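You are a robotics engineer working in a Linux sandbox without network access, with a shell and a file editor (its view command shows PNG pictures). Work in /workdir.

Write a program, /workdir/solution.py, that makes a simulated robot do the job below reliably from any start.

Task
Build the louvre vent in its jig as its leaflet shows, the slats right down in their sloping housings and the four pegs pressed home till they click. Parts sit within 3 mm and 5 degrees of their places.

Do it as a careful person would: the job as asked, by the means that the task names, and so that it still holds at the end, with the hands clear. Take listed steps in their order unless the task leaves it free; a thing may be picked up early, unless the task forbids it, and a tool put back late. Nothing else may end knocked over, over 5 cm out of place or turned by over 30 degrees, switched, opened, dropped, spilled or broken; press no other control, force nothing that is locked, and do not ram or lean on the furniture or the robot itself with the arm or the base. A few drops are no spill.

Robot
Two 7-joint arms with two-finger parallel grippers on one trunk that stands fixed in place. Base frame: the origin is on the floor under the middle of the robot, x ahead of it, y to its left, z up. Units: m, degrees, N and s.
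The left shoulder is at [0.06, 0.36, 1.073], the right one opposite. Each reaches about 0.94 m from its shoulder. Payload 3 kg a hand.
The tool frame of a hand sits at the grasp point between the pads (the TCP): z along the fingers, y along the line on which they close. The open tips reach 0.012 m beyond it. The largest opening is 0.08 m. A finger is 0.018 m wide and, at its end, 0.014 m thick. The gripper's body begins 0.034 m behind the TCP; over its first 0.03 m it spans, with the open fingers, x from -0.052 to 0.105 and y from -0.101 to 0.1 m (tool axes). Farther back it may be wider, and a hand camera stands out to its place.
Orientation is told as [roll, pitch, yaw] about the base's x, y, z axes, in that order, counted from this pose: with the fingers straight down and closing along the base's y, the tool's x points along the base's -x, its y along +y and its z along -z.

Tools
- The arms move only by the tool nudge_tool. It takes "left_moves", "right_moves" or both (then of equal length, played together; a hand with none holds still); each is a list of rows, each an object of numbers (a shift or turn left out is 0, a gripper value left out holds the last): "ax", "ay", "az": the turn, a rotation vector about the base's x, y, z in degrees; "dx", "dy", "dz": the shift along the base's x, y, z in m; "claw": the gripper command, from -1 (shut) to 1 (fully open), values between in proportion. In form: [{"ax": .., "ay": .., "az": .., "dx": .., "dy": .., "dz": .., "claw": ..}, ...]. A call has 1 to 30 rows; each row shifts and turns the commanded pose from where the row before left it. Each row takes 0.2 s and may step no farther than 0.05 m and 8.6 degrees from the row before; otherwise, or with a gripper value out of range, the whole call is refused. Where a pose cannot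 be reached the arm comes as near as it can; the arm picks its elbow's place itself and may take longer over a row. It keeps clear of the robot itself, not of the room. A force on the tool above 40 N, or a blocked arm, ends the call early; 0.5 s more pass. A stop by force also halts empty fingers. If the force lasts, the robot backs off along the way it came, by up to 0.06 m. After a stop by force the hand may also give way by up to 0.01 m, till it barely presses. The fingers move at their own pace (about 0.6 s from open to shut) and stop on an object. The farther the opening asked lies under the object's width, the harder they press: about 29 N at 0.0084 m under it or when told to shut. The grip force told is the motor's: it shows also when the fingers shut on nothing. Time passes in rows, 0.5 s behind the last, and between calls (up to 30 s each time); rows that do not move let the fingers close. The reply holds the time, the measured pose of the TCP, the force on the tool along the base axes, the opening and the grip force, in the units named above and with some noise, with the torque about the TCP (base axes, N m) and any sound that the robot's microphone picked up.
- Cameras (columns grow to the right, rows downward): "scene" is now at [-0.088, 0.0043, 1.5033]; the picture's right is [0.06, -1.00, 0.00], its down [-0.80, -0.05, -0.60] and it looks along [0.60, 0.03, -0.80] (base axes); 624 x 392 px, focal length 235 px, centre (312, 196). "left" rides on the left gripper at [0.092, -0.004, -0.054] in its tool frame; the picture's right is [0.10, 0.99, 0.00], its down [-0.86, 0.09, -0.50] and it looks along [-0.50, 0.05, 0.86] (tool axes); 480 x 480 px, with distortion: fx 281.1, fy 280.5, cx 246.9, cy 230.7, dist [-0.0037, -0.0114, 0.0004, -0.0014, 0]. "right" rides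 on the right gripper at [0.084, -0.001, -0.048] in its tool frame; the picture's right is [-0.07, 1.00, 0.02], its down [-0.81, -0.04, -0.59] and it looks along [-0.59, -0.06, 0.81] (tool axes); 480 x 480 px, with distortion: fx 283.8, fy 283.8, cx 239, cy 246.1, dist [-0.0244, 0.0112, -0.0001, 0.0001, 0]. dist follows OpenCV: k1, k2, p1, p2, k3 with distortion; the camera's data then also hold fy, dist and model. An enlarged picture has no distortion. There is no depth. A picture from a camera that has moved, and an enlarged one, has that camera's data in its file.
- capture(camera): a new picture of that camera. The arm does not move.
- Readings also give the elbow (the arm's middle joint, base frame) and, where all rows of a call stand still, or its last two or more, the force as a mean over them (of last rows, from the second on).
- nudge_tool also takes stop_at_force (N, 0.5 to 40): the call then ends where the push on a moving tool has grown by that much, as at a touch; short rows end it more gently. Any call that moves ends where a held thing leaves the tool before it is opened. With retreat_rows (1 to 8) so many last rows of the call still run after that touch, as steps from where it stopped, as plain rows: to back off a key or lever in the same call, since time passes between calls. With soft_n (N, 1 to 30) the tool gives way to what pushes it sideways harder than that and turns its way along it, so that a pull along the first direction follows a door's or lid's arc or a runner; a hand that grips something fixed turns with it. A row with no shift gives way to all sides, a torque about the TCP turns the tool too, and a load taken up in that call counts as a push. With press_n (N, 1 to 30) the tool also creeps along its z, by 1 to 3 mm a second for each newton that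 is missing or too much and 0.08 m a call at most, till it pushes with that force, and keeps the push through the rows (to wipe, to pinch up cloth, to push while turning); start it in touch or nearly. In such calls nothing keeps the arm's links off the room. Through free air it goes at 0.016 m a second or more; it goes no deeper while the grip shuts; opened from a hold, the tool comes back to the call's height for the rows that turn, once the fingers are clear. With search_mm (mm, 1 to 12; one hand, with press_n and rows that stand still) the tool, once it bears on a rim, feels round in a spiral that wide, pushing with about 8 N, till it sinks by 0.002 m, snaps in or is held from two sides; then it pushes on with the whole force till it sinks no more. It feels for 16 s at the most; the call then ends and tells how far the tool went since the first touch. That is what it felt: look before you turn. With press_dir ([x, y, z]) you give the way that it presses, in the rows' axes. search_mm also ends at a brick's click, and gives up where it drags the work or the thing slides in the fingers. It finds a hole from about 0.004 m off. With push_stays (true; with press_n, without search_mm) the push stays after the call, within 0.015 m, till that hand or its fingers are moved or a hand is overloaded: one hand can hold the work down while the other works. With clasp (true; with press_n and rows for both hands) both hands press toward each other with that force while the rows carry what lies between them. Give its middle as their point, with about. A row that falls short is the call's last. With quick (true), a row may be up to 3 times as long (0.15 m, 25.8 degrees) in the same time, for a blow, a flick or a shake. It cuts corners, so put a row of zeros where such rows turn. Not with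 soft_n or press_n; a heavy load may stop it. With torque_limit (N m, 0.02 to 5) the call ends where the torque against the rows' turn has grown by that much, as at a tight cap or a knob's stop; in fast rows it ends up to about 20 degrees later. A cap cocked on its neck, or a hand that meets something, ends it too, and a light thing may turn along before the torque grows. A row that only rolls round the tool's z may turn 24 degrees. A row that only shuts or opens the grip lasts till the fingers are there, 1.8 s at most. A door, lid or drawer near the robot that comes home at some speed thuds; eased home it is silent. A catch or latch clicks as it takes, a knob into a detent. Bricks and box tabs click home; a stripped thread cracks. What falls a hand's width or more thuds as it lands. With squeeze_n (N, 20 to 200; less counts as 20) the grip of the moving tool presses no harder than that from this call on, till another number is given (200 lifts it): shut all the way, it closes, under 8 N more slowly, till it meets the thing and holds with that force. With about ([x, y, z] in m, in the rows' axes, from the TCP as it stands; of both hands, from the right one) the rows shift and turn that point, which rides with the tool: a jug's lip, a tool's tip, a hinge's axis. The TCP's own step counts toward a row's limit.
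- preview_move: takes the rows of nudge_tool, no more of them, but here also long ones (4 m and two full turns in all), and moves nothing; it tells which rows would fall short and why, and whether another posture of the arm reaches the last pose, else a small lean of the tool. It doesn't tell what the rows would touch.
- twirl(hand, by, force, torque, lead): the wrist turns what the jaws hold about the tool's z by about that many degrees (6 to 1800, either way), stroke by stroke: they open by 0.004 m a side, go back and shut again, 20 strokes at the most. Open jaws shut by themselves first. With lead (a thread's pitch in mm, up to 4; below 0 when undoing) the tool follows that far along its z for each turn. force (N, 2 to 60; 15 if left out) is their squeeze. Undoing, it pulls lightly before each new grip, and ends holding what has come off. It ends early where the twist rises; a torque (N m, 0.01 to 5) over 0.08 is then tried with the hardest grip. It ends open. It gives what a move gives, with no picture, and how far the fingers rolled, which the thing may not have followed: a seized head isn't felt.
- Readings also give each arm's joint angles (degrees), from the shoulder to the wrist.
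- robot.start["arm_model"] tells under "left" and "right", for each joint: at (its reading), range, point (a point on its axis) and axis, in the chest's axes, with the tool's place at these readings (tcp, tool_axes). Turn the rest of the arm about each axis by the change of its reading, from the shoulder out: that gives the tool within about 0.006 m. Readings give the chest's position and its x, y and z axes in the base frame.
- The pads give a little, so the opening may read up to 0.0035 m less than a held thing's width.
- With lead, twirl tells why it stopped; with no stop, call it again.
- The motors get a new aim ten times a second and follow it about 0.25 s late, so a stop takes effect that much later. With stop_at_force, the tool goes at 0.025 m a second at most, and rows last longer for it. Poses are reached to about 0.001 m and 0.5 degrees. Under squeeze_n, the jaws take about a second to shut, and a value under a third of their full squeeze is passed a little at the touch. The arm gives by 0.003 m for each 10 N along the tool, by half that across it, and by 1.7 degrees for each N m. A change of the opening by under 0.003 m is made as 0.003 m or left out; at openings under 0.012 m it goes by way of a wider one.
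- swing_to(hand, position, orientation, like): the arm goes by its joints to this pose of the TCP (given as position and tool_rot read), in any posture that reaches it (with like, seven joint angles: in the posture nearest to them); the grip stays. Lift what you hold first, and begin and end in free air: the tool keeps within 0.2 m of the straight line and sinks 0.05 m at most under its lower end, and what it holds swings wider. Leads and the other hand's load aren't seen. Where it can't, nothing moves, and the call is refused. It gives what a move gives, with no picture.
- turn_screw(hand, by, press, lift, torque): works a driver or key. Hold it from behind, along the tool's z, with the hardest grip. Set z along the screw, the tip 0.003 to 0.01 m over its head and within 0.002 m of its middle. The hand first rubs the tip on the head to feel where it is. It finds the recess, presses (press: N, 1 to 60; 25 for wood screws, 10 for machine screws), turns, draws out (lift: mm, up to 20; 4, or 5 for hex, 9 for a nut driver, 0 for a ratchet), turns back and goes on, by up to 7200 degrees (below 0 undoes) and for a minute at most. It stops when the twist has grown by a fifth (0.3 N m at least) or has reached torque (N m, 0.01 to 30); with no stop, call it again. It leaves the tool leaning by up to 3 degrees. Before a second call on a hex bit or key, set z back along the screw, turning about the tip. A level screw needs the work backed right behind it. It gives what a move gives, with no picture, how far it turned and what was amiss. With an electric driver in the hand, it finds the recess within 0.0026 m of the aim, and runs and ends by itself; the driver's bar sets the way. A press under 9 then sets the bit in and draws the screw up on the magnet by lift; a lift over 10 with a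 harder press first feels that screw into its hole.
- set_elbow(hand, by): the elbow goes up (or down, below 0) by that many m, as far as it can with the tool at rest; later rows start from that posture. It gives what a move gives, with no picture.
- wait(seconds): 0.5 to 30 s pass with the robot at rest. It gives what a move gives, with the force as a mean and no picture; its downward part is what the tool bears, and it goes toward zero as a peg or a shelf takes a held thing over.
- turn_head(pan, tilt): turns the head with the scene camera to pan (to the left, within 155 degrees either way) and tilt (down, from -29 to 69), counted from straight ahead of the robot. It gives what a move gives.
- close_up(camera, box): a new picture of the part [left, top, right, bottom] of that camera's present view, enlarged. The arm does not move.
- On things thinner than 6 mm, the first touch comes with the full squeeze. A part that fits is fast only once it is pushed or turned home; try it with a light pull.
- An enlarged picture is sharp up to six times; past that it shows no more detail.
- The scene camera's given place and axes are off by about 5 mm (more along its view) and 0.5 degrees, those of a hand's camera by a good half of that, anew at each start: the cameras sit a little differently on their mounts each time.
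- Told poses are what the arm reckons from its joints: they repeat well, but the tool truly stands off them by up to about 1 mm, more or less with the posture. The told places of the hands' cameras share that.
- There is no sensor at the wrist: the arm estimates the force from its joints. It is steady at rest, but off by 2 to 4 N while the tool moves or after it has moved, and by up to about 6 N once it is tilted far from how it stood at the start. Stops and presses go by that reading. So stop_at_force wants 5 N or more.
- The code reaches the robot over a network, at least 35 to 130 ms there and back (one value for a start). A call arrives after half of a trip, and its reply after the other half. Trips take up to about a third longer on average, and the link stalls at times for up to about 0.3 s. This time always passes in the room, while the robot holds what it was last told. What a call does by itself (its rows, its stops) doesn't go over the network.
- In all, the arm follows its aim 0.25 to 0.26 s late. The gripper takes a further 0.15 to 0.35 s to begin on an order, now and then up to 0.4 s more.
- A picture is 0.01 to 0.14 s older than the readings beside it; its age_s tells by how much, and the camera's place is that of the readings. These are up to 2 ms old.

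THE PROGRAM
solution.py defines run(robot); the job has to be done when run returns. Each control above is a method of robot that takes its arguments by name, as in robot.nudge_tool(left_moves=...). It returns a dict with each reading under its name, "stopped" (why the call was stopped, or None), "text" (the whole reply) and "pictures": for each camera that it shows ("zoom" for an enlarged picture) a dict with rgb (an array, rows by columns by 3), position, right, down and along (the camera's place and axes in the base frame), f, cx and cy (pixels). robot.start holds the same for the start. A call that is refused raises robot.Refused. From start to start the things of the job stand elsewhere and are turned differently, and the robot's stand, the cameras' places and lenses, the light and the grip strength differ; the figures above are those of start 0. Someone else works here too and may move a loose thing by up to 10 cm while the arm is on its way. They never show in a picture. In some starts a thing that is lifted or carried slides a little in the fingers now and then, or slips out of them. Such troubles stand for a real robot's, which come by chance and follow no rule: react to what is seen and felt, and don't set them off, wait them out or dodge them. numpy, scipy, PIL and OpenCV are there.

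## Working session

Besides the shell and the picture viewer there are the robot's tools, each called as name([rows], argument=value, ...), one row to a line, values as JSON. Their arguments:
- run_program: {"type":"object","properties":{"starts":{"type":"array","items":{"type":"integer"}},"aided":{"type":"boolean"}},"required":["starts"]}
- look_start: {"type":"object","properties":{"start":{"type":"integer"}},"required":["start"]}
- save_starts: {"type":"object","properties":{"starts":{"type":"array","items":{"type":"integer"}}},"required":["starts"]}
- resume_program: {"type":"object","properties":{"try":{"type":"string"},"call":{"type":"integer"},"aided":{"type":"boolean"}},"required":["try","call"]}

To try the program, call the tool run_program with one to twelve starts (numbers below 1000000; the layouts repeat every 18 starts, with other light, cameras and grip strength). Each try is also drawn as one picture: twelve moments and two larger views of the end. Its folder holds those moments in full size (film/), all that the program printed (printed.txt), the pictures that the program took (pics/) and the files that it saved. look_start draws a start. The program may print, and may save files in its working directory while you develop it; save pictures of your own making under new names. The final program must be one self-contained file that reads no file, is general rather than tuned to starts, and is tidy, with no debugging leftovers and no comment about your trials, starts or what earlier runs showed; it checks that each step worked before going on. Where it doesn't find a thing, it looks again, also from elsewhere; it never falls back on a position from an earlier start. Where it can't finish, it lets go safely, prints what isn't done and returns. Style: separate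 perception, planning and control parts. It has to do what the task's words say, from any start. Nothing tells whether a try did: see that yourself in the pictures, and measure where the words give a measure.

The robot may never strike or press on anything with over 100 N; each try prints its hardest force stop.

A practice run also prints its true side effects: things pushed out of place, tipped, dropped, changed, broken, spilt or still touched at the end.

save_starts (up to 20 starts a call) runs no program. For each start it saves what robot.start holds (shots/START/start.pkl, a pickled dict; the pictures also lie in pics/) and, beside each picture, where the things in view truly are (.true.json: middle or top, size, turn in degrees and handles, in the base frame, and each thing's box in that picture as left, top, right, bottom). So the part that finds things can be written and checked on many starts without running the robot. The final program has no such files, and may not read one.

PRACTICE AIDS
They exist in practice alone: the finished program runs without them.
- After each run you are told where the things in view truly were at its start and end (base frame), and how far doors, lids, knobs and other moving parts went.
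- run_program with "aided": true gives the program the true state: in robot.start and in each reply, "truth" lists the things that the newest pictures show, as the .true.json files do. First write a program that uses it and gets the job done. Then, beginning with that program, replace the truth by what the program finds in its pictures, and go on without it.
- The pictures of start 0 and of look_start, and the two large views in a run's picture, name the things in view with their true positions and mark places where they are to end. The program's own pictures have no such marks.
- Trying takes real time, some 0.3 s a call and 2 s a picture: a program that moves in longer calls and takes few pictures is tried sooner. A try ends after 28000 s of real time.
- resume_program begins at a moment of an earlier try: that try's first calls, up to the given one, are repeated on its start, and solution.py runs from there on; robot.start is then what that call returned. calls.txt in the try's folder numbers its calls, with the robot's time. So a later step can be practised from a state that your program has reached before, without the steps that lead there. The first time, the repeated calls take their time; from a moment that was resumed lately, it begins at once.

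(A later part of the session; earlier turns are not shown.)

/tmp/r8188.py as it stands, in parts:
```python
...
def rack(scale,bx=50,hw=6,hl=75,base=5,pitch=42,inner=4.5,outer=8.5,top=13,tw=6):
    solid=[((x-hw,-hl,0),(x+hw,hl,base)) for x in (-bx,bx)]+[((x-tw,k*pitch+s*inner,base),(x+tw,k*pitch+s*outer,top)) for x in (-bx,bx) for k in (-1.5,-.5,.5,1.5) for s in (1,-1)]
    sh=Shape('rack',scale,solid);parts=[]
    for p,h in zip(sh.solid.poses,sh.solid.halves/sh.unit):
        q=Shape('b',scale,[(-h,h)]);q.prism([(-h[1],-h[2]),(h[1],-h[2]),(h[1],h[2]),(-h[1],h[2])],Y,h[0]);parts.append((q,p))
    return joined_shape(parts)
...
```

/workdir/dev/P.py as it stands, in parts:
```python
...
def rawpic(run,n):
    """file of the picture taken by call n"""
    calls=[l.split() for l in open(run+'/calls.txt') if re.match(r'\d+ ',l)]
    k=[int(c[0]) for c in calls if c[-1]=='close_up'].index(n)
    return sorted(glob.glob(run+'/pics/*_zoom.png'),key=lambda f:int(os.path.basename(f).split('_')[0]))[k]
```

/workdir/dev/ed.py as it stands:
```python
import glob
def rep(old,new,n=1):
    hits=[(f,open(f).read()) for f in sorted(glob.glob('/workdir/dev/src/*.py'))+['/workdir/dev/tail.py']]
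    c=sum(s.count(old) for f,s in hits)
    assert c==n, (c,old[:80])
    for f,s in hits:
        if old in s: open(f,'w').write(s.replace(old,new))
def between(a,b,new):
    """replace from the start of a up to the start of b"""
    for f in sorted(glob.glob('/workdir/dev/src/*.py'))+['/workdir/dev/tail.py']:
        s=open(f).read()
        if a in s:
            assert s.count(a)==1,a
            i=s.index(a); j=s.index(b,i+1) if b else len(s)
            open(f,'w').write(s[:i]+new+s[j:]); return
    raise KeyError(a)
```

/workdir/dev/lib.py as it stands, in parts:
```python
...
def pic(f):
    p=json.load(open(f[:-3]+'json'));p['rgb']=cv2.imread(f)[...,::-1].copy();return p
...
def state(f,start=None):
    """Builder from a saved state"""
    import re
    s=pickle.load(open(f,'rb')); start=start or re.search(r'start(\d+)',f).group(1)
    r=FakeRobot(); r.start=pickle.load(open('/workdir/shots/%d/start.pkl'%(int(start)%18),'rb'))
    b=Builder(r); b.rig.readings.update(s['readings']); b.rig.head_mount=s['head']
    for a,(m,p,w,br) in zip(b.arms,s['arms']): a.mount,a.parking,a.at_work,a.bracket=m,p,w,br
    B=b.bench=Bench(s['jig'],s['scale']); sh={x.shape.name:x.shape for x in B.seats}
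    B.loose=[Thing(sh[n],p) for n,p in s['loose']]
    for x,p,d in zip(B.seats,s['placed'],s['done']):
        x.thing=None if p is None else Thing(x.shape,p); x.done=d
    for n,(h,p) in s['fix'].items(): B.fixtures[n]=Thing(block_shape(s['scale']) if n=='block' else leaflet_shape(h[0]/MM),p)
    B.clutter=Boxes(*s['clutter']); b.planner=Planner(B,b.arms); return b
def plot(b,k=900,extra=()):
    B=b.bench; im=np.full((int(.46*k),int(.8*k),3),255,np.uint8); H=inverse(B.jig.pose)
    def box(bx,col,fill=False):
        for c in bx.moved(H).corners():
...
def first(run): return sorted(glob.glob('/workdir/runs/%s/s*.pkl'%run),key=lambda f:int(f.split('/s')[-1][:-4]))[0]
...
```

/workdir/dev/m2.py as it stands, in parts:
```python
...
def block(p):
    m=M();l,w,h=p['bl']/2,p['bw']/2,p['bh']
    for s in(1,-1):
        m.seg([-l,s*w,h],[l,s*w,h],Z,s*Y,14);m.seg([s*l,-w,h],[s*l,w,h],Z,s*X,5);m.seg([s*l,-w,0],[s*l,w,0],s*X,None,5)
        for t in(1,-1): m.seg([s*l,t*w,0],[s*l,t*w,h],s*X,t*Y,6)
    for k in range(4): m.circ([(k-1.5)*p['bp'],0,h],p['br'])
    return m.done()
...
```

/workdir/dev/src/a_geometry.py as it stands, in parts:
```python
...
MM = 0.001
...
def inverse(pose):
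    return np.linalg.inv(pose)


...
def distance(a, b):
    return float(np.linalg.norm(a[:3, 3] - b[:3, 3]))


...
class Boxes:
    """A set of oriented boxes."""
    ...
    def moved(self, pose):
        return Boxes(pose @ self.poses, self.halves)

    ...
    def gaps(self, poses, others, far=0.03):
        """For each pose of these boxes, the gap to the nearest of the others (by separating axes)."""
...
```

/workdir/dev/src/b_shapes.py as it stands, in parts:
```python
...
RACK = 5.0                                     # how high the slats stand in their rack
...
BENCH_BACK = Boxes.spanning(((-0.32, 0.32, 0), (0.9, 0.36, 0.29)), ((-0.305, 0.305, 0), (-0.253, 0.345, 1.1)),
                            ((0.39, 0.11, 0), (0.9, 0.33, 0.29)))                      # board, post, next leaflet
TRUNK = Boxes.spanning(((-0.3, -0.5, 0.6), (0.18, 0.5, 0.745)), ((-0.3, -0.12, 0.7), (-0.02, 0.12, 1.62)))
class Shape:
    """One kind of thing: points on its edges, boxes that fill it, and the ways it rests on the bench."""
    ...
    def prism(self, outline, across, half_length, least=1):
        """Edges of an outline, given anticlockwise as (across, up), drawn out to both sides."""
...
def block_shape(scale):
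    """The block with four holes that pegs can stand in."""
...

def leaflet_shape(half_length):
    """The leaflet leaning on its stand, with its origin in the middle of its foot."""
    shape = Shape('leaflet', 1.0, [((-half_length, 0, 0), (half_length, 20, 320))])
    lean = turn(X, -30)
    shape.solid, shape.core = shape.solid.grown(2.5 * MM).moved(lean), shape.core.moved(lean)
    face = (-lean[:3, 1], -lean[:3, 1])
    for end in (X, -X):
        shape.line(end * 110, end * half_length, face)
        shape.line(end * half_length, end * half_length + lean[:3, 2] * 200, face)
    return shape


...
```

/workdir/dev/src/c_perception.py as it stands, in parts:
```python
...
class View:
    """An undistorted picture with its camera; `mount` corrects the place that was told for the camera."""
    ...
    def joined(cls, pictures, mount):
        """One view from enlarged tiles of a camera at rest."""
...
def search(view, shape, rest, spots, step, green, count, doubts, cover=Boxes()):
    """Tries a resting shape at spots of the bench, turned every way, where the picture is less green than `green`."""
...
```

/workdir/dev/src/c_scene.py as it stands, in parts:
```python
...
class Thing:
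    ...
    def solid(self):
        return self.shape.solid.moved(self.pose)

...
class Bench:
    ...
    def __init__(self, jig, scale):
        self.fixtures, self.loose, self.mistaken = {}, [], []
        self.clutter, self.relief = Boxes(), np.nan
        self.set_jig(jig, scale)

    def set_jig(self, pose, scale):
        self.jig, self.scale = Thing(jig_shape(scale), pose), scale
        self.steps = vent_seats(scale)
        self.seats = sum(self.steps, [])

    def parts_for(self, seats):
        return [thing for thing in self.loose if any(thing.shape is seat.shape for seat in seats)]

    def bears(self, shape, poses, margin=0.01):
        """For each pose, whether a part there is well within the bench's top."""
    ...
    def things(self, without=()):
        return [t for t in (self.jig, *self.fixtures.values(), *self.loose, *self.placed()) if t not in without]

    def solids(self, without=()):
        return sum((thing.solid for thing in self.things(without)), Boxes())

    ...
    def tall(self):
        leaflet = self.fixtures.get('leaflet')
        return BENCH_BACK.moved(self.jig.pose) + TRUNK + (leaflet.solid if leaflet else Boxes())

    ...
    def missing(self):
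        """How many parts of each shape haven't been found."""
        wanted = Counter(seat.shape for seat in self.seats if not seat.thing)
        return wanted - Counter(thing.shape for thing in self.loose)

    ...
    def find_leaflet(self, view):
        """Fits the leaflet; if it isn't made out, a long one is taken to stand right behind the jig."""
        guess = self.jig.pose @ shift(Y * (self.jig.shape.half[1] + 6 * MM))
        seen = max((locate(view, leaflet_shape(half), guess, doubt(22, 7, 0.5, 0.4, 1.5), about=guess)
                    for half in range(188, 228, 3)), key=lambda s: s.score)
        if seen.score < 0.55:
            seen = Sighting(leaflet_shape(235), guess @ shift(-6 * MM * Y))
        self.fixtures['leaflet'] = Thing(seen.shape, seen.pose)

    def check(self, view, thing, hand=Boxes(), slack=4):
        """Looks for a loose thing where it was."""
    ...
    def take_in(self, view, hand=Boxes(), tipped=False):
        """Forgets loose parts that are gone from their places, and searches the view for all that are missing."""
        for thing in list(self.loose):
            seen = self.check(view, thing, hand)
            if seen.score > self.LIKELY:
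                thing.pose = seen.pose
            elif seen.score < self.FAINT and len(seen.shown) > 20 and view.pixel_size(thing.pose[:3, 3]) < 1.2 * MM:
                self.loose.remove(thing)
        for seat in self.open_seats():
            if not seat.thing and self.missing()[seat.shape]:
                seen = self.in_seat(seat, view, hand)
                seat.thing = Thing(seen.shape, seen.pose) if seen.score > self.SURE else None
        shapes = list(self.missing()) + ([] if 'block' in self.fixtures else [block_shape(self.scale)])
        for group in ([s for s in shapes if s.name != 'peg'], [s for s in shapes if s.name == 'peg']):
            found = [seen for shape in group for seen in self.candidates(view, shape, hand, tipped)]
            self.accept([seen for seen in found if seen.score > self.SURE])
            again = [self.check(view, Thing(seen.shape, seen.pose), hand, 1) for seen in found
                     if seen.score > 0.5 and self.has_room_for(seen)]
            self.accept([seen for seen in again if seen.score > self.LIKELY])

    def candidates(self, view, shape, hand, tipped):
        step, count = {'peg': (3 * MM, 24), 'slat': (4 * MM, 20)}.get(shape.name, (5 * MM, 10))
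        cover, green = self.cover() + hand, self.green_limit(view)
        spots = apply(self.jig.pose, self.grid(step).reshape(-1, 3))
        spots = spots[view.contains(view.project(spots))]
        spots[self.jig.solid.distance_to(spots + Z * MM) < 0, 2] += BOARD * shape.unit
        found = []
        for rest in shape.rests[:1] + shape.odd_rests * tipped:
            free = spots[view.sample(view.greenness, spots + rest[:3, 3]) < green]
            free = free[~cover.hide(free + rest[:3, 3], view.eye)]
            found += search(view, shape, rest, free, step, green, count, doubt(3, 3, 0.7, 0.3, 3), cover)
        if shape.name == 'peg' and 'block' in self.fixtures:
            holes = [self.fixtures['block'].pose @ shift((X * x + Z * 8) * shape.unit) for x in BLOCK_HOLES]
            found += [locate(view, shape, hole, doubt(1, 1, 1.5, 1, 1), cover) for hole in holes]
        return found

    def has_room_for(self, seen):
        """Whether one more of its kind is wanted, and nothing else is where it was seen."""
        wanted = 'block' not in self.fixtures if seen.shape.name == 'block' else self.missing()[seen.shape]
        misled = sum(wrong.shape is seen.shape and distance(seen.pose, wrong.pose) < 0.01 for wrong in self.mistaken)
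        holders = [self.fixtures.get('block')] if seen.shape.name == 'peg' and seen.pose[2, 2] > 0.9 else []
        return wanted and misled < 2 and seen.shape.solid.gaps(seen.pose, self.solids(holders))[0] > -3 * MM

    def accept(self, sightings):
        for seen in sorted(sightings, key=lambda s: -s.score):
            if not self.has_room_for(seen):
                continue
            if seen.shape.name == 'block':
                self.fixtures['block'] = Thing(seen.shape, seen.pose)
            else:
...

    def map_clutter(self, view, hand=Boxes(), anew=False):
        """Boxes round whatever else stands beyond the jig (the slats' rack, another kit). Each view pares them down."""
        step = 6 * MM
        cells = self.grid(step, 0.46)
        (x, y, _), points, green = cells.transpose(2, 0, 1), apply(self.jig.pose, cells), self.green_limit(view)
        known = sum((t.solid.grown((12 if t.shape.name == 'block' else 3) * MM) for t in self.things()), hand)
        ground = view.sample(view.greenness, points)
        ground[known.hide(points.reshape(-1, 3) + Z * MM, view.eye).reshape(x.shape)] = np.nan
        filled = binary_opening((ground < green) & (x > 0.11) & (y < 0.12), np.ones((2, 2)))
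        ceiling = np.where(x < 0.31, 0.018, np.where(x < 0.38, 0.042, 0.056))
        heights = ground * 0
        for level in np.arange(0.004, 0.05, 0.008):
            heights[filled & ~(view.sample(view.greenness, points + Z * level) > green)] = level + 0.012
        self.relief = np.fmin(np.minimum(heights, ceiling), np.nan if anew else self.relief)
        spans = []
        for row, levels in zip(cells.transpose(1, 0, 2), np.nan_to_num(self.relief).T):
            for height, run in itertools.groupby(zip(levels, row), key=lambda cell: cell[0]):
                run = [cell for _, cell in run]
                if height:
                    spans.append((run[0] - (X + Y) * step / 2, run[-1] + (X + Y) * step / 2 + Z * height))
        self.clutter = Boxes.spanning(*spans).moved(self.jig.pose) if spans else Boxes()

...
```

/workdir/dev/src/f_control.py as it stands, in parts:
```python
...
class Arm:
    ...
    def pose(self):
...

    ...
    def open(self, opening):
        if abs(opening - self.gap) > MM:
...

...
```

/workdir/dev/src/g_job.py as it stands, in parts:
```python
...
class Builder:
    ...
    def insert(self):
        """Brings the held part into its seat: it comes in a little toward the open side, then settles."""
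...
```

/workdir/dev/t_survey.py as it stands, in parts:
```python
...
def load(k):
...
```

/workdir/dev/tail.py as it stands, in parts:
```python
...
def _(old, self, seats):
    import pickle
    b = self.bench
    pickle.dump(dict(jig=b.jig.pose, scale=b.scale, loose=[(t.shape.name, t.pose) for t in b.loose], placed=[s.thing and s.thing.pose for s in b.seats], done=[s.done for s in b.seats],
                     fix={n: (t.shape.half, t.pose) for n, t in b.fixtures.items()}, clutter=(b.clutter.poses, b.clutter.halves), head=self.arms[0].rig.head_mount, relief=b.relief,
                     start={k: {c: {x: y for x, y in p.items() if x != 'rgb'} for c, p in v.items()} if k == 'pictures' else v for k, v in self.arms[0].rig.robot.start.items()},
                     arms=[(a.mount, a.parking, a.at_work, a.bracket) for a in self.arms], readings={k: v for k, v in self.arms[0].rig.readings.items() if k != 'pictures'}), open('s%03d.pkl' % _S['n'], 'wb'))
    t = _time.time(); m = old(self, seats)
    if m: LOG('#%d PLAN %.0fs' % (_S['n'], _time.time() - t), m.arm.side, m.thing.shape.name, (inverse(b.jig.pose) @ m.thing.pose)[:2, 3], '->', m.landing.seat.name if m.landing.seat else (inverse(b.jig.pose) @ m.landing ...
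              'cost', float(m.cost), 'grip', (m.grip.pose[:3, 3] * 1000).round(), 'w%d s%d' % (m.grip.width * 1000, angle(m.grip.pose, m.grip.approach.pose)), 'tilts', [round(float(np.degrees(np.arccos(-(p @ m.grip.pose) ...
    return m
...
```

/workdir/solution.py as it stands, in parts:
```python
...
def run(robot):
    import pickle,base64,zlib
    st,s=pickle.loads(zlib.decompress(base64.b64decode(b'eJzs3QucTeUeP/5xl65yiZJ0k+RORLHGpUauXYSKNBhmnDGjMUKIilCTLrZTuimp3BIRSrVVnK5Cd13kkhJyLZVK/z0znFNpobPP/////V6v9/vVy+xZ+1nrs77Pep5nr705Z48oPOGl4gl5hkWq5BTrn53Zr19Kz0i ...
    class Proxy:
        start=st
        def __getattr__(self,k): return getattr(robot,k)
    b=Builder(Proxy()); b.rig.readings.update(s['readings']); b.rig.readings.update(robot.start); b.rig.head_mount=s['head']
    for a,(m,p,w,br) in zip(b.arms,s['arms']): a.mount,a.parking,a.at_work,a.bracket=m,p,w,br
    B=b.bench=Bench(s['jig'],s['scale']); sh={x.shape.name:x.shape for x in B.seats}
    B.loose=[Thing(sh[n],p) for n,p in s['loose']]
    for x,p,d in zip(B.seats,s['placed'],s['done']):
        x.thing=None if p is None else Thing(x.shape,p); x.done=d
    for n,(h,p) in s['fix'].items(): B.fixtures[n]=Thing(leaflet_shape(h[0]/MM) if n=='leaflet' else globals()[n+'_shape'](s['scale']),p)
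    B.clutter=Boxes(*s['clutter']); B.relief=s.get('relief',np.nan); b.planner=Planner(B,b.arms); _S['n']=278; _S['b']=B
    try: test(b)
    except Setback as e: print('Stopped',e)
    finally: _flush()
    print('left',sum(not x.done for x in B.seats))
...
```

View /workdir/pics/a.png

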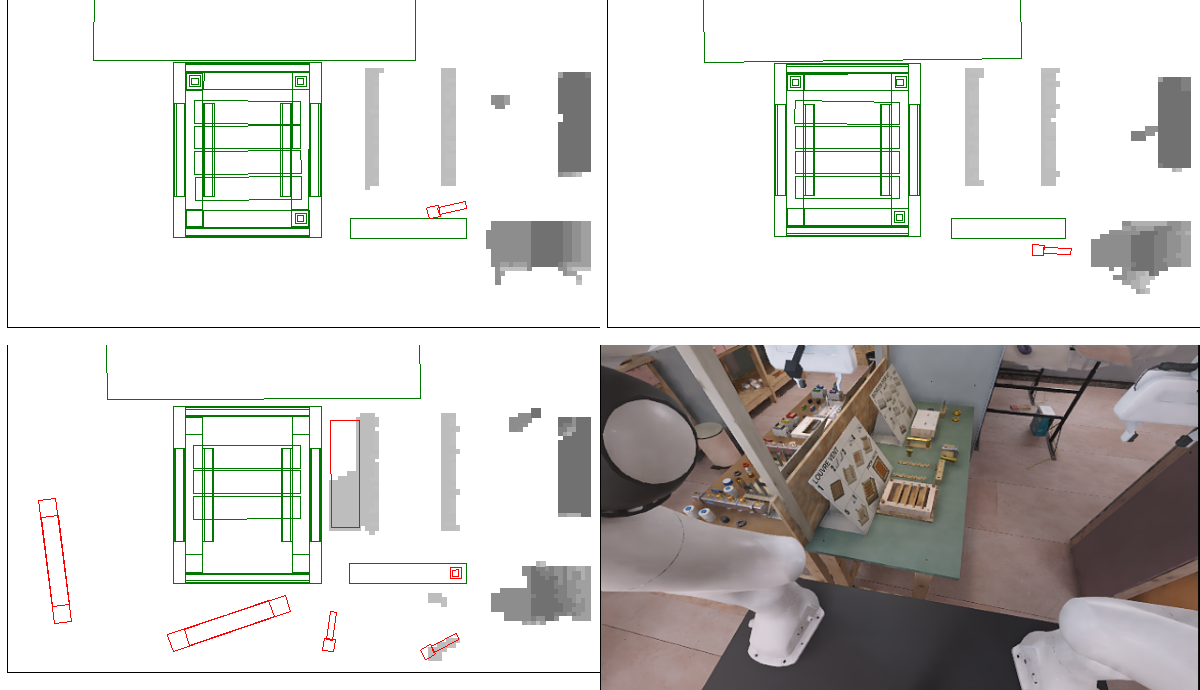

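```bash
cd /workdir && python3 - <<'E'
import json
t=json.loads(open('runs/029_start7/truth.jsonl').readlines()[5])
print([(x['name']) for x in t[1]])
E
cat dev/L dev/T dev/TT; dev/L 7 'PLAN|SETB' | tail -22
```

```text
['left stile', 'lapped rail', 'right stile', 'lapped rail', 'cedar slat', 'cedar slat', 'cedar slat', 'cedar slat', 'oak peg', 'oak peg', 'oak peg', 'oak peg', 'louvre vent leaflet', 'brass thumbturn', 'brass bathroom bolt', 'TOOL']
#!/bin/bash
# L start [grep pattern] : newest log of that start
d=$(ls -d /workdir/runs/*_start$1* | grep -E "start$1(\$|_)" | tail -1); echo $d
grep -E "${2:-.}" $d/log.txt | sed -e 's/\.0\b//g; s/-0\([], ]\)/0\1/g; s/, / /g' | cut -c1-${W:-170}
#!/usr/bin/env python3
# T start word n0 n1 : changes of truth (jig frame, mm) for things whose name has word
import json,sys,glob,pickle,os,numpy as np
d=os.path.dirname(sorted(glob.glob('/workdir/runs/%s/truth.jsonl'%(sys.argv[1] if '_' in sys.argv[1] else '*_start'+sys.argv[1])))[-1]); last=set()
J=np.linalg.inv(pickle.load(open(sorted(glob.glob(d+'/s*.pkl'))[0],'rb'))['jig']); y0=np.degrees(np.arctan2(J[1,0],J[0,0])); o=[]
for l in open(d+'/truth.jsonl'):
    n,t=json.loads(l)
    now={'%s %d %d %d y%d t%d'%(x['name'].split()[-1],*(J@[*x['centre'],1])[:3]*1000,x['yaw']+y0,x.get('tilt',0)) for x in t if sys.argv[2] in x['name']}
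    if int(sys.argv[3])<=n<=int(sys.argv[4]) and now-last: o.append('#%d '%n+' & '.join(sorted(now-last)))
    last|=now
print('; '.join(o))
#!/usr/bin/env python3
# TT word [xmin] : truth changes (base frame, mm) in the newest try
import json,sys,glob
d=sorted(glob.glob('/workdir/runs/*/truth.jsonl'))[-1]; last=set(); o=[]
for l in open(d):
    n,t=json.loads(l)
    now={'%d %d %d y%d t%d'%(*[round(v*1000) for v in x['centre']],x['yaw'],x.get('tilt',0)) for x in t if sys.argv[1] in x['name'] and x['centre'][0]>float((sys.argv+[0])[2])}
    if now-last: o.append('#%d '%n+' & '.join(sorted(now-last)))
    last|=now
print('; '.join(o))
/workdir/runs/036_start7
```

```bash
cd /workdir && grep -E 'PLAN|SETB' runs/029_start7/log.txt | sed -e 's/\.0\b//g; s/, / /g' | cut -c1-150 | tail -24; grep -c rack dev/src/*.py
```

```text
#418 PLAN 1s left rail [-0.26 -0.2] -> front rail cost 1.37 grip [0 -0 23] w22 s0 tilts [0 0] rise 16
#463 PLAN 9s right peg [0.22 -0.17] -> [-0.14 -0.17] cost 4.59 grip [-7 0 18] w14 s0 tilts [15 15] rise 0
#481 PLAN 8s left peg [-0.14 -0.17] -> back right peg cost 3.45 grip [-7 -0 23] w14 s0 tilts [15 70] rise 25
#522 PLAN 8s right peg [0.14 -0.13] -> [-0.02 -0.17] cost 4.87 grip [-5 0 17] w14 s14 tilts [1 1] rise 0
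#546 PLAN 10s right peg [-0.02 -0.17] -> back left peg cost 2.27 grip [-8 -0 21] w14 s0 tilts [42 42] rise 18
#584 PLAN 7s right peg [0.08 -0.14] -> [-0.08 -0.17] cost 2.83 grip [-9 -2 1] w51 s0 tilts [16 16] rise 0
#605 PLAN 6s right peg [-0.08 -0.17] -> front right peg cost 1.6 grip [-8 0 20] w14 s0 tilts [30 54] rise 18
#644 SETBACK there is no way to bring a part to the front left peg
#654 SETBACK there is no way to bring a part to the front left peg
#661 PLAN 2s left peg [0.26 -0.02] -> [0.1 -0.17] cost 9.81 grip [-10 -2 19] w14 s43 tilts [33 33] rise 0
#668 SETBACK the peg is not where it was seen
#678 PLAN 2s left peg [0.26 -0.02] -> [0.1 -0.17] cost 9.87 grip [-10 -2 19] w14 s43 tilts [33 33] rise 0
#685 SETBACK the peg is not where it was seen
#695 PLAN 2s left peg [0.16 -0.02] -> [0.04 -0.17] cost 4.46 grip [-9 1 -3] w8 s14 tilts [8 8] rise 0
#702 SETBACK the peg is not where it was seen
#759 PLAN 46s left peg [0.16 0.06] -> [0.19 -0] cost 8.65 grip [-19 -15 -2] w0 s0 tilts [12 12] rise 0
#769 SETBACK the peg is not where it was seen
#777 PLAN 2s left peg [0.16 -0.02] -> [0.04 -0.17] cost 4.46 grip [-9 1 -3] w8 s14 tilts [8 8] rise 0
#784 SETBACK the peg is not where it was seen
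#794 PLAN 2s left peg [0.26 0.02] -> [0.1 -0.17] cost 8.45 grip [-11 -5 10] w8 s28 tilts [26 26] rise 0
#802 SETBACK the peg is not where it was seen
#867 SETBACK there is no way to bring a part to the front left peg
#874 PLAN 3s left peg [0.26 0.02] -> [0.1 -0.17] cost 8.56 grip [-11 -5 10] w8 s28 tilts [26 26] rise 0
#882 SETBACK the peg is not where it was seen
dev/src/a_geometry.py:0
dev/src/b_shapes.py:1
dev/src/c_perception.py:0
dev/src/c_scene.py:1
dev/src/d_kinematics.py:0
dev/src/e_planning.py:0
dev/src/f_control.py:2
dev/src/g_job.py:0
```

```bash
cd /workdir && cat dev/P.py; sed -n 36,52p runs/029_start7/calls.txt | cut -c1-110; ls runs/029_start7/pics | head -8; grep take_in runs/029_start7/log.txt | head -5; ls dev
```

```text
import glob,os,re
def rawpic(run,n):
    """file of the picture taken by call n"""
    calls=[l.split() for l in open(run+'/calls.txt') if re.match(r'\d+ ',l)]
    k=[int(c[0]) for c in calls if c[-1]=='close_up'].index(n)
    return sorted(glob.glob(run+'/pics/*_zoom.png'),key=lambda f:int(os.path.basename(f).split('_')[0]))[k]
36 54.8 s close_up
37 57.1 s swing_to
38 58.3 s wait
39 58.4 s close_up
40 59.9 s swing_to
41 61.0 s wait
42 61.1 s close_up
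43 66.5 s swing_to
44 66.6 s close_up
45 66.7 s close_up
46 66.8 s close_up
47 66.8 s close_up
48 66.9 s close_up
49 67.0 s close_up
50 79.3 s swing_to
51 80.5 s wait
52 80.6 s close_up
000_left.json
000_left.png
000_right.json
000_right.png
000_scene.json
000_scene.png
002_zoom.json
002_zoom.png
#49 take_in 13s missing {}
#360 take_in 2s missing {}
#418 take_in 1s missing {}
#463 take_in 0s missing {}
#546 take_in 3s missing {}
D
L
P.py
R
RS
T
TT
build.sh
ed.py
lib.py
m1.py
m2.py
m3.py
m4.py
meas.py
src
t_bench.py
t_cal.py
t_cover.py
t_jig.py
t_kin.py
t_post.py
t_survey.py
tail.py
```

```bash
cd /workdir/dev && cp -r src /tmp/src_029 && cp -r src ../runs/src_029 2>/dev/null; python3 - <<'E'
from ed import *
rep('''def leaflet_shape(half_length):''','''def comb_shape(scale):
    """One of the two toothed bars of the slats' rack."""
    teeth = [slot * 43 + side * 7.5 for slot in (1.5, 0.5, -0.5, -1.5) for side in (1, -1)]
    shape = Shape('comb', scale, [((-8, -76.5, 0), (8, 76.5, RACK))] + [((-8, y - 2.5, 0), (8, y + 2.5, 14)) for y in teeth])
    top = [(y + along, up) for y in teeth for along, up in ((2.5, RACK), (2.5, 14), (-2.5, 14), (-2.5, RACK))]
    shape.prism([(-76.5, RACK), (-76.5, 0), (76.5, 0), (76.5, RACK), *top], Y, 8)
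    return shape


def leaflet_shape(half_length):''')
rep('''        self.fixtures, self.loose, self.mistaken = {}, [], []
        self.clutter, self.relief = Boxes(), np.nan
''','''        self.holders, self.loose, self.mistaken = [], [], []
        self.leaflet, self.clutter, self.relief = None, Boxes(), np.nan
''')
rep('''        self.seats = sum(self.steps, [])
''','''        self.seats = sum(self.steps, [])
        self.holder_shapes = Counter({block_shape(scale): 1, comb_shape(scale): 2})

    def blocks(self):
        return [holder for holder in self.holders if holder.shape.name == 'block']
''')
rep('(self.jig, *self.fixtures.values(), *self.loose','(self.jig, self.leaflet, *self.holders, *self.loose')
rep('''        leaflet = self.fixtures.get('leaflet')
        return BENCH_BACK.moved(self.jig.pose) + TRUNK + (leaflet.solid if leaflet else Boxes())''','''        return BENCH_BACK.moved(self.jig.pose) + TRUNK + self.leaflet.solid''')
rep('''        """How many parts of each shape haven't been found."""
        wanted = Counter(seat.shape for seat in self.seats if not seat.thing)
        return wanted - Counter(thing.shape for thing in self.loose)''','''        """How many things of each shape haven't been found."""
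        wanted = Counter(seat.shape for seat in self.seats if not seat.thing) + self.holder_shapes
        return wanted - Counter(thing.shape for thing in self.loose + self.holders)''')
rep("self.fixtures['leaflet'] = Thing","self.leaflet = Thing")
between("        shapes = list(self.missing()) + (","    def candidates(",'''        for small in (False, True):
            found = [seen for shape in self.missing() if (shape.name == 'peg') == small
                     for seen in self.candidates(view, shape, hand, tipped)]
            self.accept([seen for seen in found if seen.score > self.SURE])
            again = [self.check(view, Thing(seen.shape, seen.pose), hand, 1) for seen in found
                     if seen.score > 0.4 and self.has_room_for(seen)]
            self.accept([seen for seen in again if seen.score > (0.55 if seen.shape.name == 'comb' else self.LIKELY)])

''')
rep('''        if shape.name == 'peg' and 'block' in self.fixtures:
            holes = [self.fixtures['block'].pose @ shift''','''        for block in self.blocks() if shape.name == 'peg' else ():
            holes = [block.pose @ shift''')
between("        wanted = 'block' not in self.fixtures","    def map_clutter",'''        misled = sum(wrong.shape is seen.shape and distance(seen.pose, wrong.pose) < 0.01 for wrong in self.mistaken)
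        others = self.solids(self.blocks() if seen.shape.name == 'peg' and seen.pose[2, 2] > 0.9 else ())
        return self.missing()[seen.shape] and misled < 2 and seen.shape.solid.gaps(seen.pose, others)[0] > -3 * MM

    def accept(self, sightings):
        for seen in sorted(sightings, key=lambda s: -s.score):
            if self.has_room_for(seen):
                (self.holders if seen.shape in self.holder_shapes else self.loose).append(Thing(seen.shape, seen.pose))

''')
rep("fix={n: (t.shape.half, t.pose) for n, t in b.fixtures.items()}","fix={t.shape.name + ' ' * i: (t.shape.half, t.pose) for i, t in enumerate([b.leaflet] + b.holders)}")
s=open('lib.py').read()
s=s.replace("""    for n,(h,p) in s['fix'].items(): B.fixtures[n]=Thing(block_shape(s['scale']) if n=='block' else leaflet_shape(h[0]/MM),p)
""","""    for n,(h,p) in s['fix'].items():
        if n=='leaflet': B.leaflet=Thing(leaflet_shape(h[0]/MM),p)
        else: B.holders.append(Thing(next(x for x in B.holder_shapes if x.name==n.strip()),p))
    B.relief=s.get('relief',np.nan)
""")
s+='''
def sview(run,n,b):
    """head view joined from the tiles that end at (my) call n"""
    import re
    d='/workdir/runs/'+run
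    k=n-(sum(int(m)<n for m in re.findall(r'#(\\d+) \\w+ was refused',open(d+'/log.txt').read())) if run<'030' else 0)
    ps=[]
    while 1:
        try: p=pic(rawpic(d,k))
        except ValueError: break
        ps.insert(0,p);k-=1
    return View.joined(ps,b.rig.head_mount)
'''
open('lib.py','w').write(s)
s=open('RS').read()
s=s.replace("""    for n,(h,p) in s['fix'].items(): B.fixtures[n]=Thing(leaflet_shape(h[0]/MM) if n=='leaflet' else globals()[n+'_shape'](s['scale']),p)
""","""    for n,(h,p) in s['fix'].items():
        if n=='leaflet': B.leaflet=Thing(leaflet_shape(h[0]/MM),p)
        else: B.holders.append(Thing(next(x for x in B.holder_shapes if x.name==n.strip()),p))
""")
open('RS','w').write(s)
E
grep -n fixtures src/*.py tail.py; cat > /tmp/a.py <<'E'
import re
ims=[]
for L in (7,5,12,14,10,11,0,1,2,9):
    r=[os.path.basename(d) for d in sorted(glob.glob('/workdir/runs/02*_start%d'%L))][-1]
    f=first(r); b=state(f); B=b.bench; v=sview(r,int(f.split('/s')[-1][:-4]),b)
    B.loose=[];B.holders=[];t=time.time();B.take_in(v);H=inverse(B.jig.pose)
    print(r,'%.0fs'%(time.time()-t),{s.name:n for s,n in B.missing().items()},[(h.shape.name,((H@h.pose)[:3,3]*1000).round().tolist(),round(B.check(v,h).score,2)) for h in B.holders if h.shape.name=='comb'])
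E
./R < /tmp/a.py | sed 's/np.float64//g'
```

```text
029_start7 10s {} [('comb', [266.0, 29.0, 0.0], (0.86)), ('comb', [163.0, 29.0, 0.0], (0.84))]
029_start5 9s {} [('comb', [164.0, 29.0, -0.0], (0.87)), ('comb', [265.0, 29.0, -0.0], (0.8))]
029_start12 13s {} [('comb', [162.0, 29.0, -0.0], (0.87)), ('comb', [266.0, 29.0, -0.0], (0.85))]
029_start14 10s {'peg': 1} [('comb', [265.0, 29.0, -0.0], (0.84)), ('comb', [165.0, 29.0, -0.0], (0.84))]
029_start10 10s {} [('comb', [166.0, 29.0, 0.0], (0.82)), ('comb', [264.0, 15.0, -0.0], (0.59))]
029_start11 9s {} [('comb', [167.0, 30.0, 0.0], (0.83)), ('comb', [262.0, 29.0, 0.0], (0.8))]
025_start0 10s {} [('comb', [164.0, 29.0, 0.0], (0.85)), ('comb', [265.0, 29.0, -0.0], (0.81))]
025_start1 10s {} [('comb', [163.0, 29.0, 0.0], (0.86)), ('comb', [266.0, 29.0, 0.0], (0.83))]
025_start2 11s {} [('comb', [163.0, 29.0, -0.0], (0.86)), ('comb', [267.0, 29.0, -0.0], (0.85))]
025_start9 14s {} [('comb', [161.0, 29.0, 0.0], (0.79)), ('comb', [268.0, 29.0, 0.0], (0.77))]
```

```bash
cd /workdir/dev && python3 - <<'E'
from ed import *
rep("seen.score > (0.55 if seen.shape.name == 'comb' else self.LIKELY)","seen.score > self.LIKELY")
rep("if seen.score > 0.4 and self.has_room_for(seen)","if seen.score > 0.5 and self.has_room_for(seen)")
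E
cd ../runs; for d in 01[5-9]_* 02*_start*; do [ -f $d/log.txt ] && echo "$d takes $(grep -c ' take ' $d/log.txt) $(grep -ihE 'slip|slid|moved|someone' $d/printed.txt | cut -c1-100 | tr '\n' '|') $(grep -E 'left the|no longer|lost|thud' $d/log.txt | cut -c1-70 | tr -s ' ' | tr '\n' '|')"; done | cut -c1-260 | grep -v 'takes 0'
```

```text
015_start6 takes 1  
016_start6 takes 5  
017_start11 takes 6  
017_start13 takes 3  
017_start6 takes 10   #296 nudge_tool stopped in row 3 (left hand): the held thing left t| #346 nudge_tool stopped in row 3 (right hand): the held thing left |
018_start11 takes 13  
018_start13 takes 6 Stopped: swing_to was refused: it found no way there; nothing moved.| 
018_start6 takes 12 Trying again: swing_to was refused: it found no way there; nothing moved.|Trying again: swing_to was refused: it found no way there; nothing moved.| 
019_start13 takes 17   #602 swing_to ght hand): the held thing left the tool; the commande|#602 SETBACK the right arm was stopped on its way: stopped (right hand| #639 swing_to ght hand): the held thing left the tool; the commande|#639 SETBACK the right arm wa
019_start2 takes 17  
019_start4 takes 17  
019_start6 takes 12   #376 swing_to ft hand): the held thing left the tool; the commanded|#376 SETBACK the left arm was stopped on its way: stopped (left hand):|
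019_start8 takes 9   #203 swing_to ght hand): the held thing left the tool; the commande|#203 SETBACK the right arm was stopped on its way: stopped (right hand|
022_start1 takes 9  
022_start3 takes 17  
022_start4 takes 14  
022_start6 takes 16   #259 nudge_tool row 3 (left hand): the held thing left the tool; th|
024_start0 takes 9  
024_start1 takes 9  
024_start7 takes 28   #456 nudge_tool row 5 (left hand): the held thing left the tool; th|
024_start8 takes 18   #234 nudge_tool row 4 (right hand): the held thing left the tool; t|
024_start9 takes 10  
025_start0 takes 17  
025_start1 takes 20  
025_start11 takes 12  
025_start2 takes 18  
025_start5 takes 21  
025_start7 takes 9   #409 swing_to ft hand): the held thing left the tool; the commanded|#409 SETBACK the left arm was stopped on its way: stopped (left hand):|
025_start9 takes 15  
029_start10 takes 17   #96 swing_to ght hand): the held thing left the tool; the commanded|#96 SETBACK the right arm was stopped on its way: stopped (right hand)|
029_start11 takes 14  
029_start12 takes 7   #263 swing_to ft hand): the held thing left the tool; the commanded| #263 ['heard: thud']|#263 SETBACK the left arm was stopped on its way: stopped (left hand):|
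029_start14 takes 5  
029_start5 takes 19   #63 nudge_tool row 5 (right hand): the held thing left the tool; th| #481 nudge_tool row 6 (right hand): the held thing left the tool; t|
029_start7 takes 23   #352 nudge_tool row 4 (left hand): the held thing left the tool; th|
```

```bash
cd /workdir && cat > /tmp/a.py <<'E'
import re
for d in sorted(glob.glob('/workdir/runs/0[12]*_start*')):
    if not os.path.exists(d+'/log.txt') or not os.path.exists(d+'/truth.jsonl') or not glob.glob(d+'/s0*.pkl'): continue
    log=open(d+'/log.txt').read()
    T=[json.loads(l) for l in open(d+'/truth.jsonl')]
    J=np.linalg.inv(pickle.load(open(sorted(glob.glob(d+'/s*.pkl'))[0],'rb'))['jig']); y0=np.degrees(np.arctan2(J[1,0],J[0,0]))
    for m in re.finditer(r'   #(\d+) (\w+) .*held thing left',log):
        n=int(m.group(1)); plan=re.findall(r'PLAN \d+s (.*?) cost',log[:m.start()])[-1]
        word=[w for w in ('stile','slat','rail','peg') if w in plan][0]
        f=lambda x:'%d %d %d y%d t%d'%(*(J@[*x['centre'],1])[:3]*1000,(x['yaw']+y0)%180,x.get('tilt',0))
        before=[x['centre'] for k,t in T if k<n for x in t if word in x['name']]
        after=[f(x) for k,t in T if n<k<n+14 for x in t if word in x['name'] and np.linalg.norm(np.array(before)-x['centre'],axis=1).min()>.002]
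        print(d[14:],n,m.group(2)[:5],plan,'=>',list(dict.fromkeys(after))[-2:])
E
dev/R < /tmp/a.py
```

```text
017_start6 296 nudge left rail [0.05, -0.19] -> back rail => ['53 -187 20 y4 t0']
017_start6 346 nudge right rail [-0.17, -0.19] -> front rail => []
019_start13 602 swing right peg [-0.19, -0.18] -> front right peg => ['-141 -137 5 y140 t84']
019_start13 639 swing right peg [-0.19, -0.18] -> front right peg => ['-11 -203 5 y154 t84']
019_start6 376 swing left slat [-0.19, -0.03] -> slat 1 => ['-233 18 18 y133 t0']
019_start8 203 swing right slat [0.21, 0.02] -> slat 3 => ['211 17 26 y170 t2']
022_start6 259 nudge left slat [0.22, 0.1] -> [-0.19, -0.03] => ['218 96 23 y179 t0']
024_start7 456 nudge left slat [-0.12, -0.15] -> [-0.24, -0.01] => []
024_start8 234 nudge right slat [0.21, 0.02] -> slat 3 => ['211 17 27 y170 t3']
025_start7 409 swing left slat [-0.24, -0.01] -> slat 1 => ['-181 -21 4 y2 t90']
029_start10 96 swing right right stile [-0.25, -0.05] -> right stile => ['8 -6 25 y179 t93']
029_start12 263 swing left slat [0.21, 0.1] -> slat 1 => ['129 27 4 y90 t90']
029_start5 63 nudge right left stile [-0.17, -0.0] -> left stile => ['-205 0 10 y5 t90']
029_start5 481 nudge right peg [0.17, -0.18] -> back right peg => ['174 -164 5 y151 t84']
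029_start7 352 nudge left rail [-0.23, -0.18] -> back rail => ['-253 -212 11 y150 t90']
```

```bash
cd /workdir && grep -h -A2 'level slid' runs/029_start1[04]/log.txt | sed -e 's/\.0\b//g; s/, / /g' | cut -c1-170 | head -40
```

```text
 #206 level slid [0 0 0.3 -0 0 -0.1] gap 7
 #209 sight [82 82] [75] drift [0 -0.6 -0.1] at [-0.2 -1.3 39.8 -0.1 0 -0] F [-3 -1 1]
 #213 sight [76 85] [76] slid [-0.1 -0.2 0 -0 0.6 -0.2] drift [0.3 -0.8 -0.4] at [0.2 0.3 22.1 -0.1 -0.6 0.1] F [-2 -2 1]
--
 #252 level slid [-0 0 0.3 0 -0.1 0] gap 7
 #255 sight [73 72] [78] drift [-0.2 -0.6 -0.2] at [-0.8 -1.6 24.5 0 -0.1 -0.1] F [-3 0 1]
 #259 sight [79 79] [79] drift [-0.3 -0.8 0] at [-0.2 0.3 6.8 0.1 -0.2 -0] F [-2 -1 3]
--
 #297 level slid [0 0 0 0 -0.2 0] gap 7
 #300 sight [74 73] [72] drift [0.1 -0.4 -0.3] at [-0.5 1.3 39.1 -0 -0.2 0.1] F [-4 -1 1]
 #304 sight [79 79] [69] drift [0 -0.6 -0.1] at [0.1 -0.6 21.5 -0.2 0.2 -0.2] F [-0 -1 2]
--
 #346 level slid [-0 0.3 -0.1 -0 0.2 0.1] gap 7
 #349 sight [78 78] [61] drift [0.1 -0.3 0.7] at [0.6 -1 44.1 -0 0.1 0.1] F [-3 -2 0]
 #353 sight [80 48] [63] drift [0.4 -0.3 0.7] at [0.1 -0.2 26.3 0 0.1 0.2] F [-4 -4 0]
--
 #139 level slid [0.1 -0.1 0.5 -0 0.2 -0] gap 7.6
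 #142 sight [86 86] [86] slid [-0.5 -0 -0.3 -0 0.1 -0.1] drift [0.1 0.4 0] at [-0.7 -1.1 41.5 0.2 0.1 0.2] F [2 1 -0]
 #146 sight [55 85] [67] slid [-0.6 0 -0.3 0 7.5 0.1] drift [0.1 0.4 0.2] at [2 -0.1 22.6 0.2 -7.2 -0.4] F [3 1 -2]
 #151 level slid [0.3 -0 0.8 0 -0.1 -0] gap 7.6
 #154 sight [90 90] [80] slid [-0.5 -0 -0.9 -0 0.1 0] drift [0.2 0.5 0.1] at [-0.4 -0.3 41.5 0 -0.2 -0] F [-1 2 0]
 #158 sight [58 87] [69] slid [-0.5 0 0.1 -0 8.1 0.1] drift [0.4 0.8 0.2] at [2.6 0.2 21.9 -0.1 -8.1 -0.1] F [2 1 -2]
 #163 level slid [0.6 0 1.2 0.1 0.1 -0.1] gap 7.6
 #166 sight [90 89] [90] slid [-0.4 -0.1 -0.7 -0.1 0.1 -0.1] drift [-0 0.5 -0] at [-1.1 -1.9 41.5 0.3 -0.2 0] F [-2 0 -1]
 #170 sight [87 87] [84] drift [0 0.3 0.1] at [-0.1 -0.2 22.6 -0 -0.1 -0.1] F [1 0 -2]
--
 #206 level slid [0.2 0.2 1.1 0 -0 0.2] gap 7.6
 #209 sight [80 80] [88] slid [0.2 -0 -0.7 -0 -0.1 -0] drift [0.2 0.8 0.1] at [-0.4 -1.8 25.5 -0.1 0.1 -0.1] F [0 1 -0]
 #213 sight [81 81] [81] drift [0.2 0.7 0.3] at [0.9 -0.2 6.8 0.5 -0.2 -0.3] F [0 1 -2]
--
 #248 level slid [-0 -0.1 0.5 -0 0.1 -0] gap 7.6
 #251 sight [81 84] [74] drift [0.2 0.5 0.1] at [0 -1.6 40.5 0.1 -0.3 0.1] F [2 0 -2]
 #255 sight [39 85] [53] slid [-0.2 -0.1 0 -0 7.2 -0.2] drift [0.2 0.6 0.5] at [-2.8 -0.7 24.4 -0.1 7.7 0.4] F [1 2 1]
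 #260 level slid [-0 0.2 -0.2 0.1 -0.1 0.3] gap 7.6
 #263 sight [82 80] [70] drift [0.4 0.4 -0.1] at [0.2 -1.5 41.2 0 0.3 0.1] F [2 2 -2]
   #265 nudge_tool row 9 (left hand): F changed by as much as was asked; the c []
--
 #272 level slid [0.3 0.1 1 0 -0.1 0.3] gap 7.6
 #275 sight [81 81] [78] slid [-0 0 -1.3 0 0 -0.1] drift [0.2 0.2 -0] at [0.1 -1.5 42.1 -0.1 0.1 0] F [0 2 -2]
 #279 sight [44 0] [65] drift [1 0.2 0.2] at [0.7 -0.7 25.7 -0.1 0.2 0.7] F [-1 -0 4]
```

```bash
cd /workdir && python3 - <<'E'
import re,glob,collections,numpy as np
D=collections.defaultdict(list)
for f in glob.glob('runs/02[5-9]_*/log.txt'):
    w=None
    for l in open(f):
        if 'PLAN' in l: w=[w for w in ('stile','slat','rail','peg') if w in l][0]
        m=re.search(r' sight \[([\d, ]+)\]',l)
        if m:
            s=eval(m.group(1)+','); D[w,len(s)].append(max(s))
for k,v in sorted(D.items()): print(k,len(v),sorted(v)[:14],np.median(v))
E
```

```text
('peg', 2) 17 [79, 80, 81, 82, 84, 85, 85, 85, 86, 86, 86, 86, 86, 87] 86.0
('peg', 3) 34 [84, 85, 86, 86, 87, 87, 87, 88, 89, 89, 90, 90, 90, 90] 90.0
('rail', 2) 20 [87, 87, 88, 88, 90, 90, 90, 90, 91, 91, 91, 91, 91, 92] 91.0
('rail', 3) 43 [67, 82, 86, 86, 86, 87, 88, 88, 88, 88, 88, 89, 89, 89] 91.0
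('slat', 2) 157 [44, 61, 67, 68, 69, 70, 71, 73, 73, 73, 74, 74, 75, 75] 83.0
('slat', 3) 53 [73, 74, 75, 75, 78, 78, 78, 79, 80, 81, 82, 82, 82, 83] 86.0
('stile', 2) 30 [86, 87, 88, 88, 88, 91, 92, 92, 92, 93, 94, 94, 94, 94] 94.5
('stile', 3) 56 [85, 85, 85, 87, 88, 88, 88, 89, 89, 90, 90, 92, 93, 93] 94.0
```

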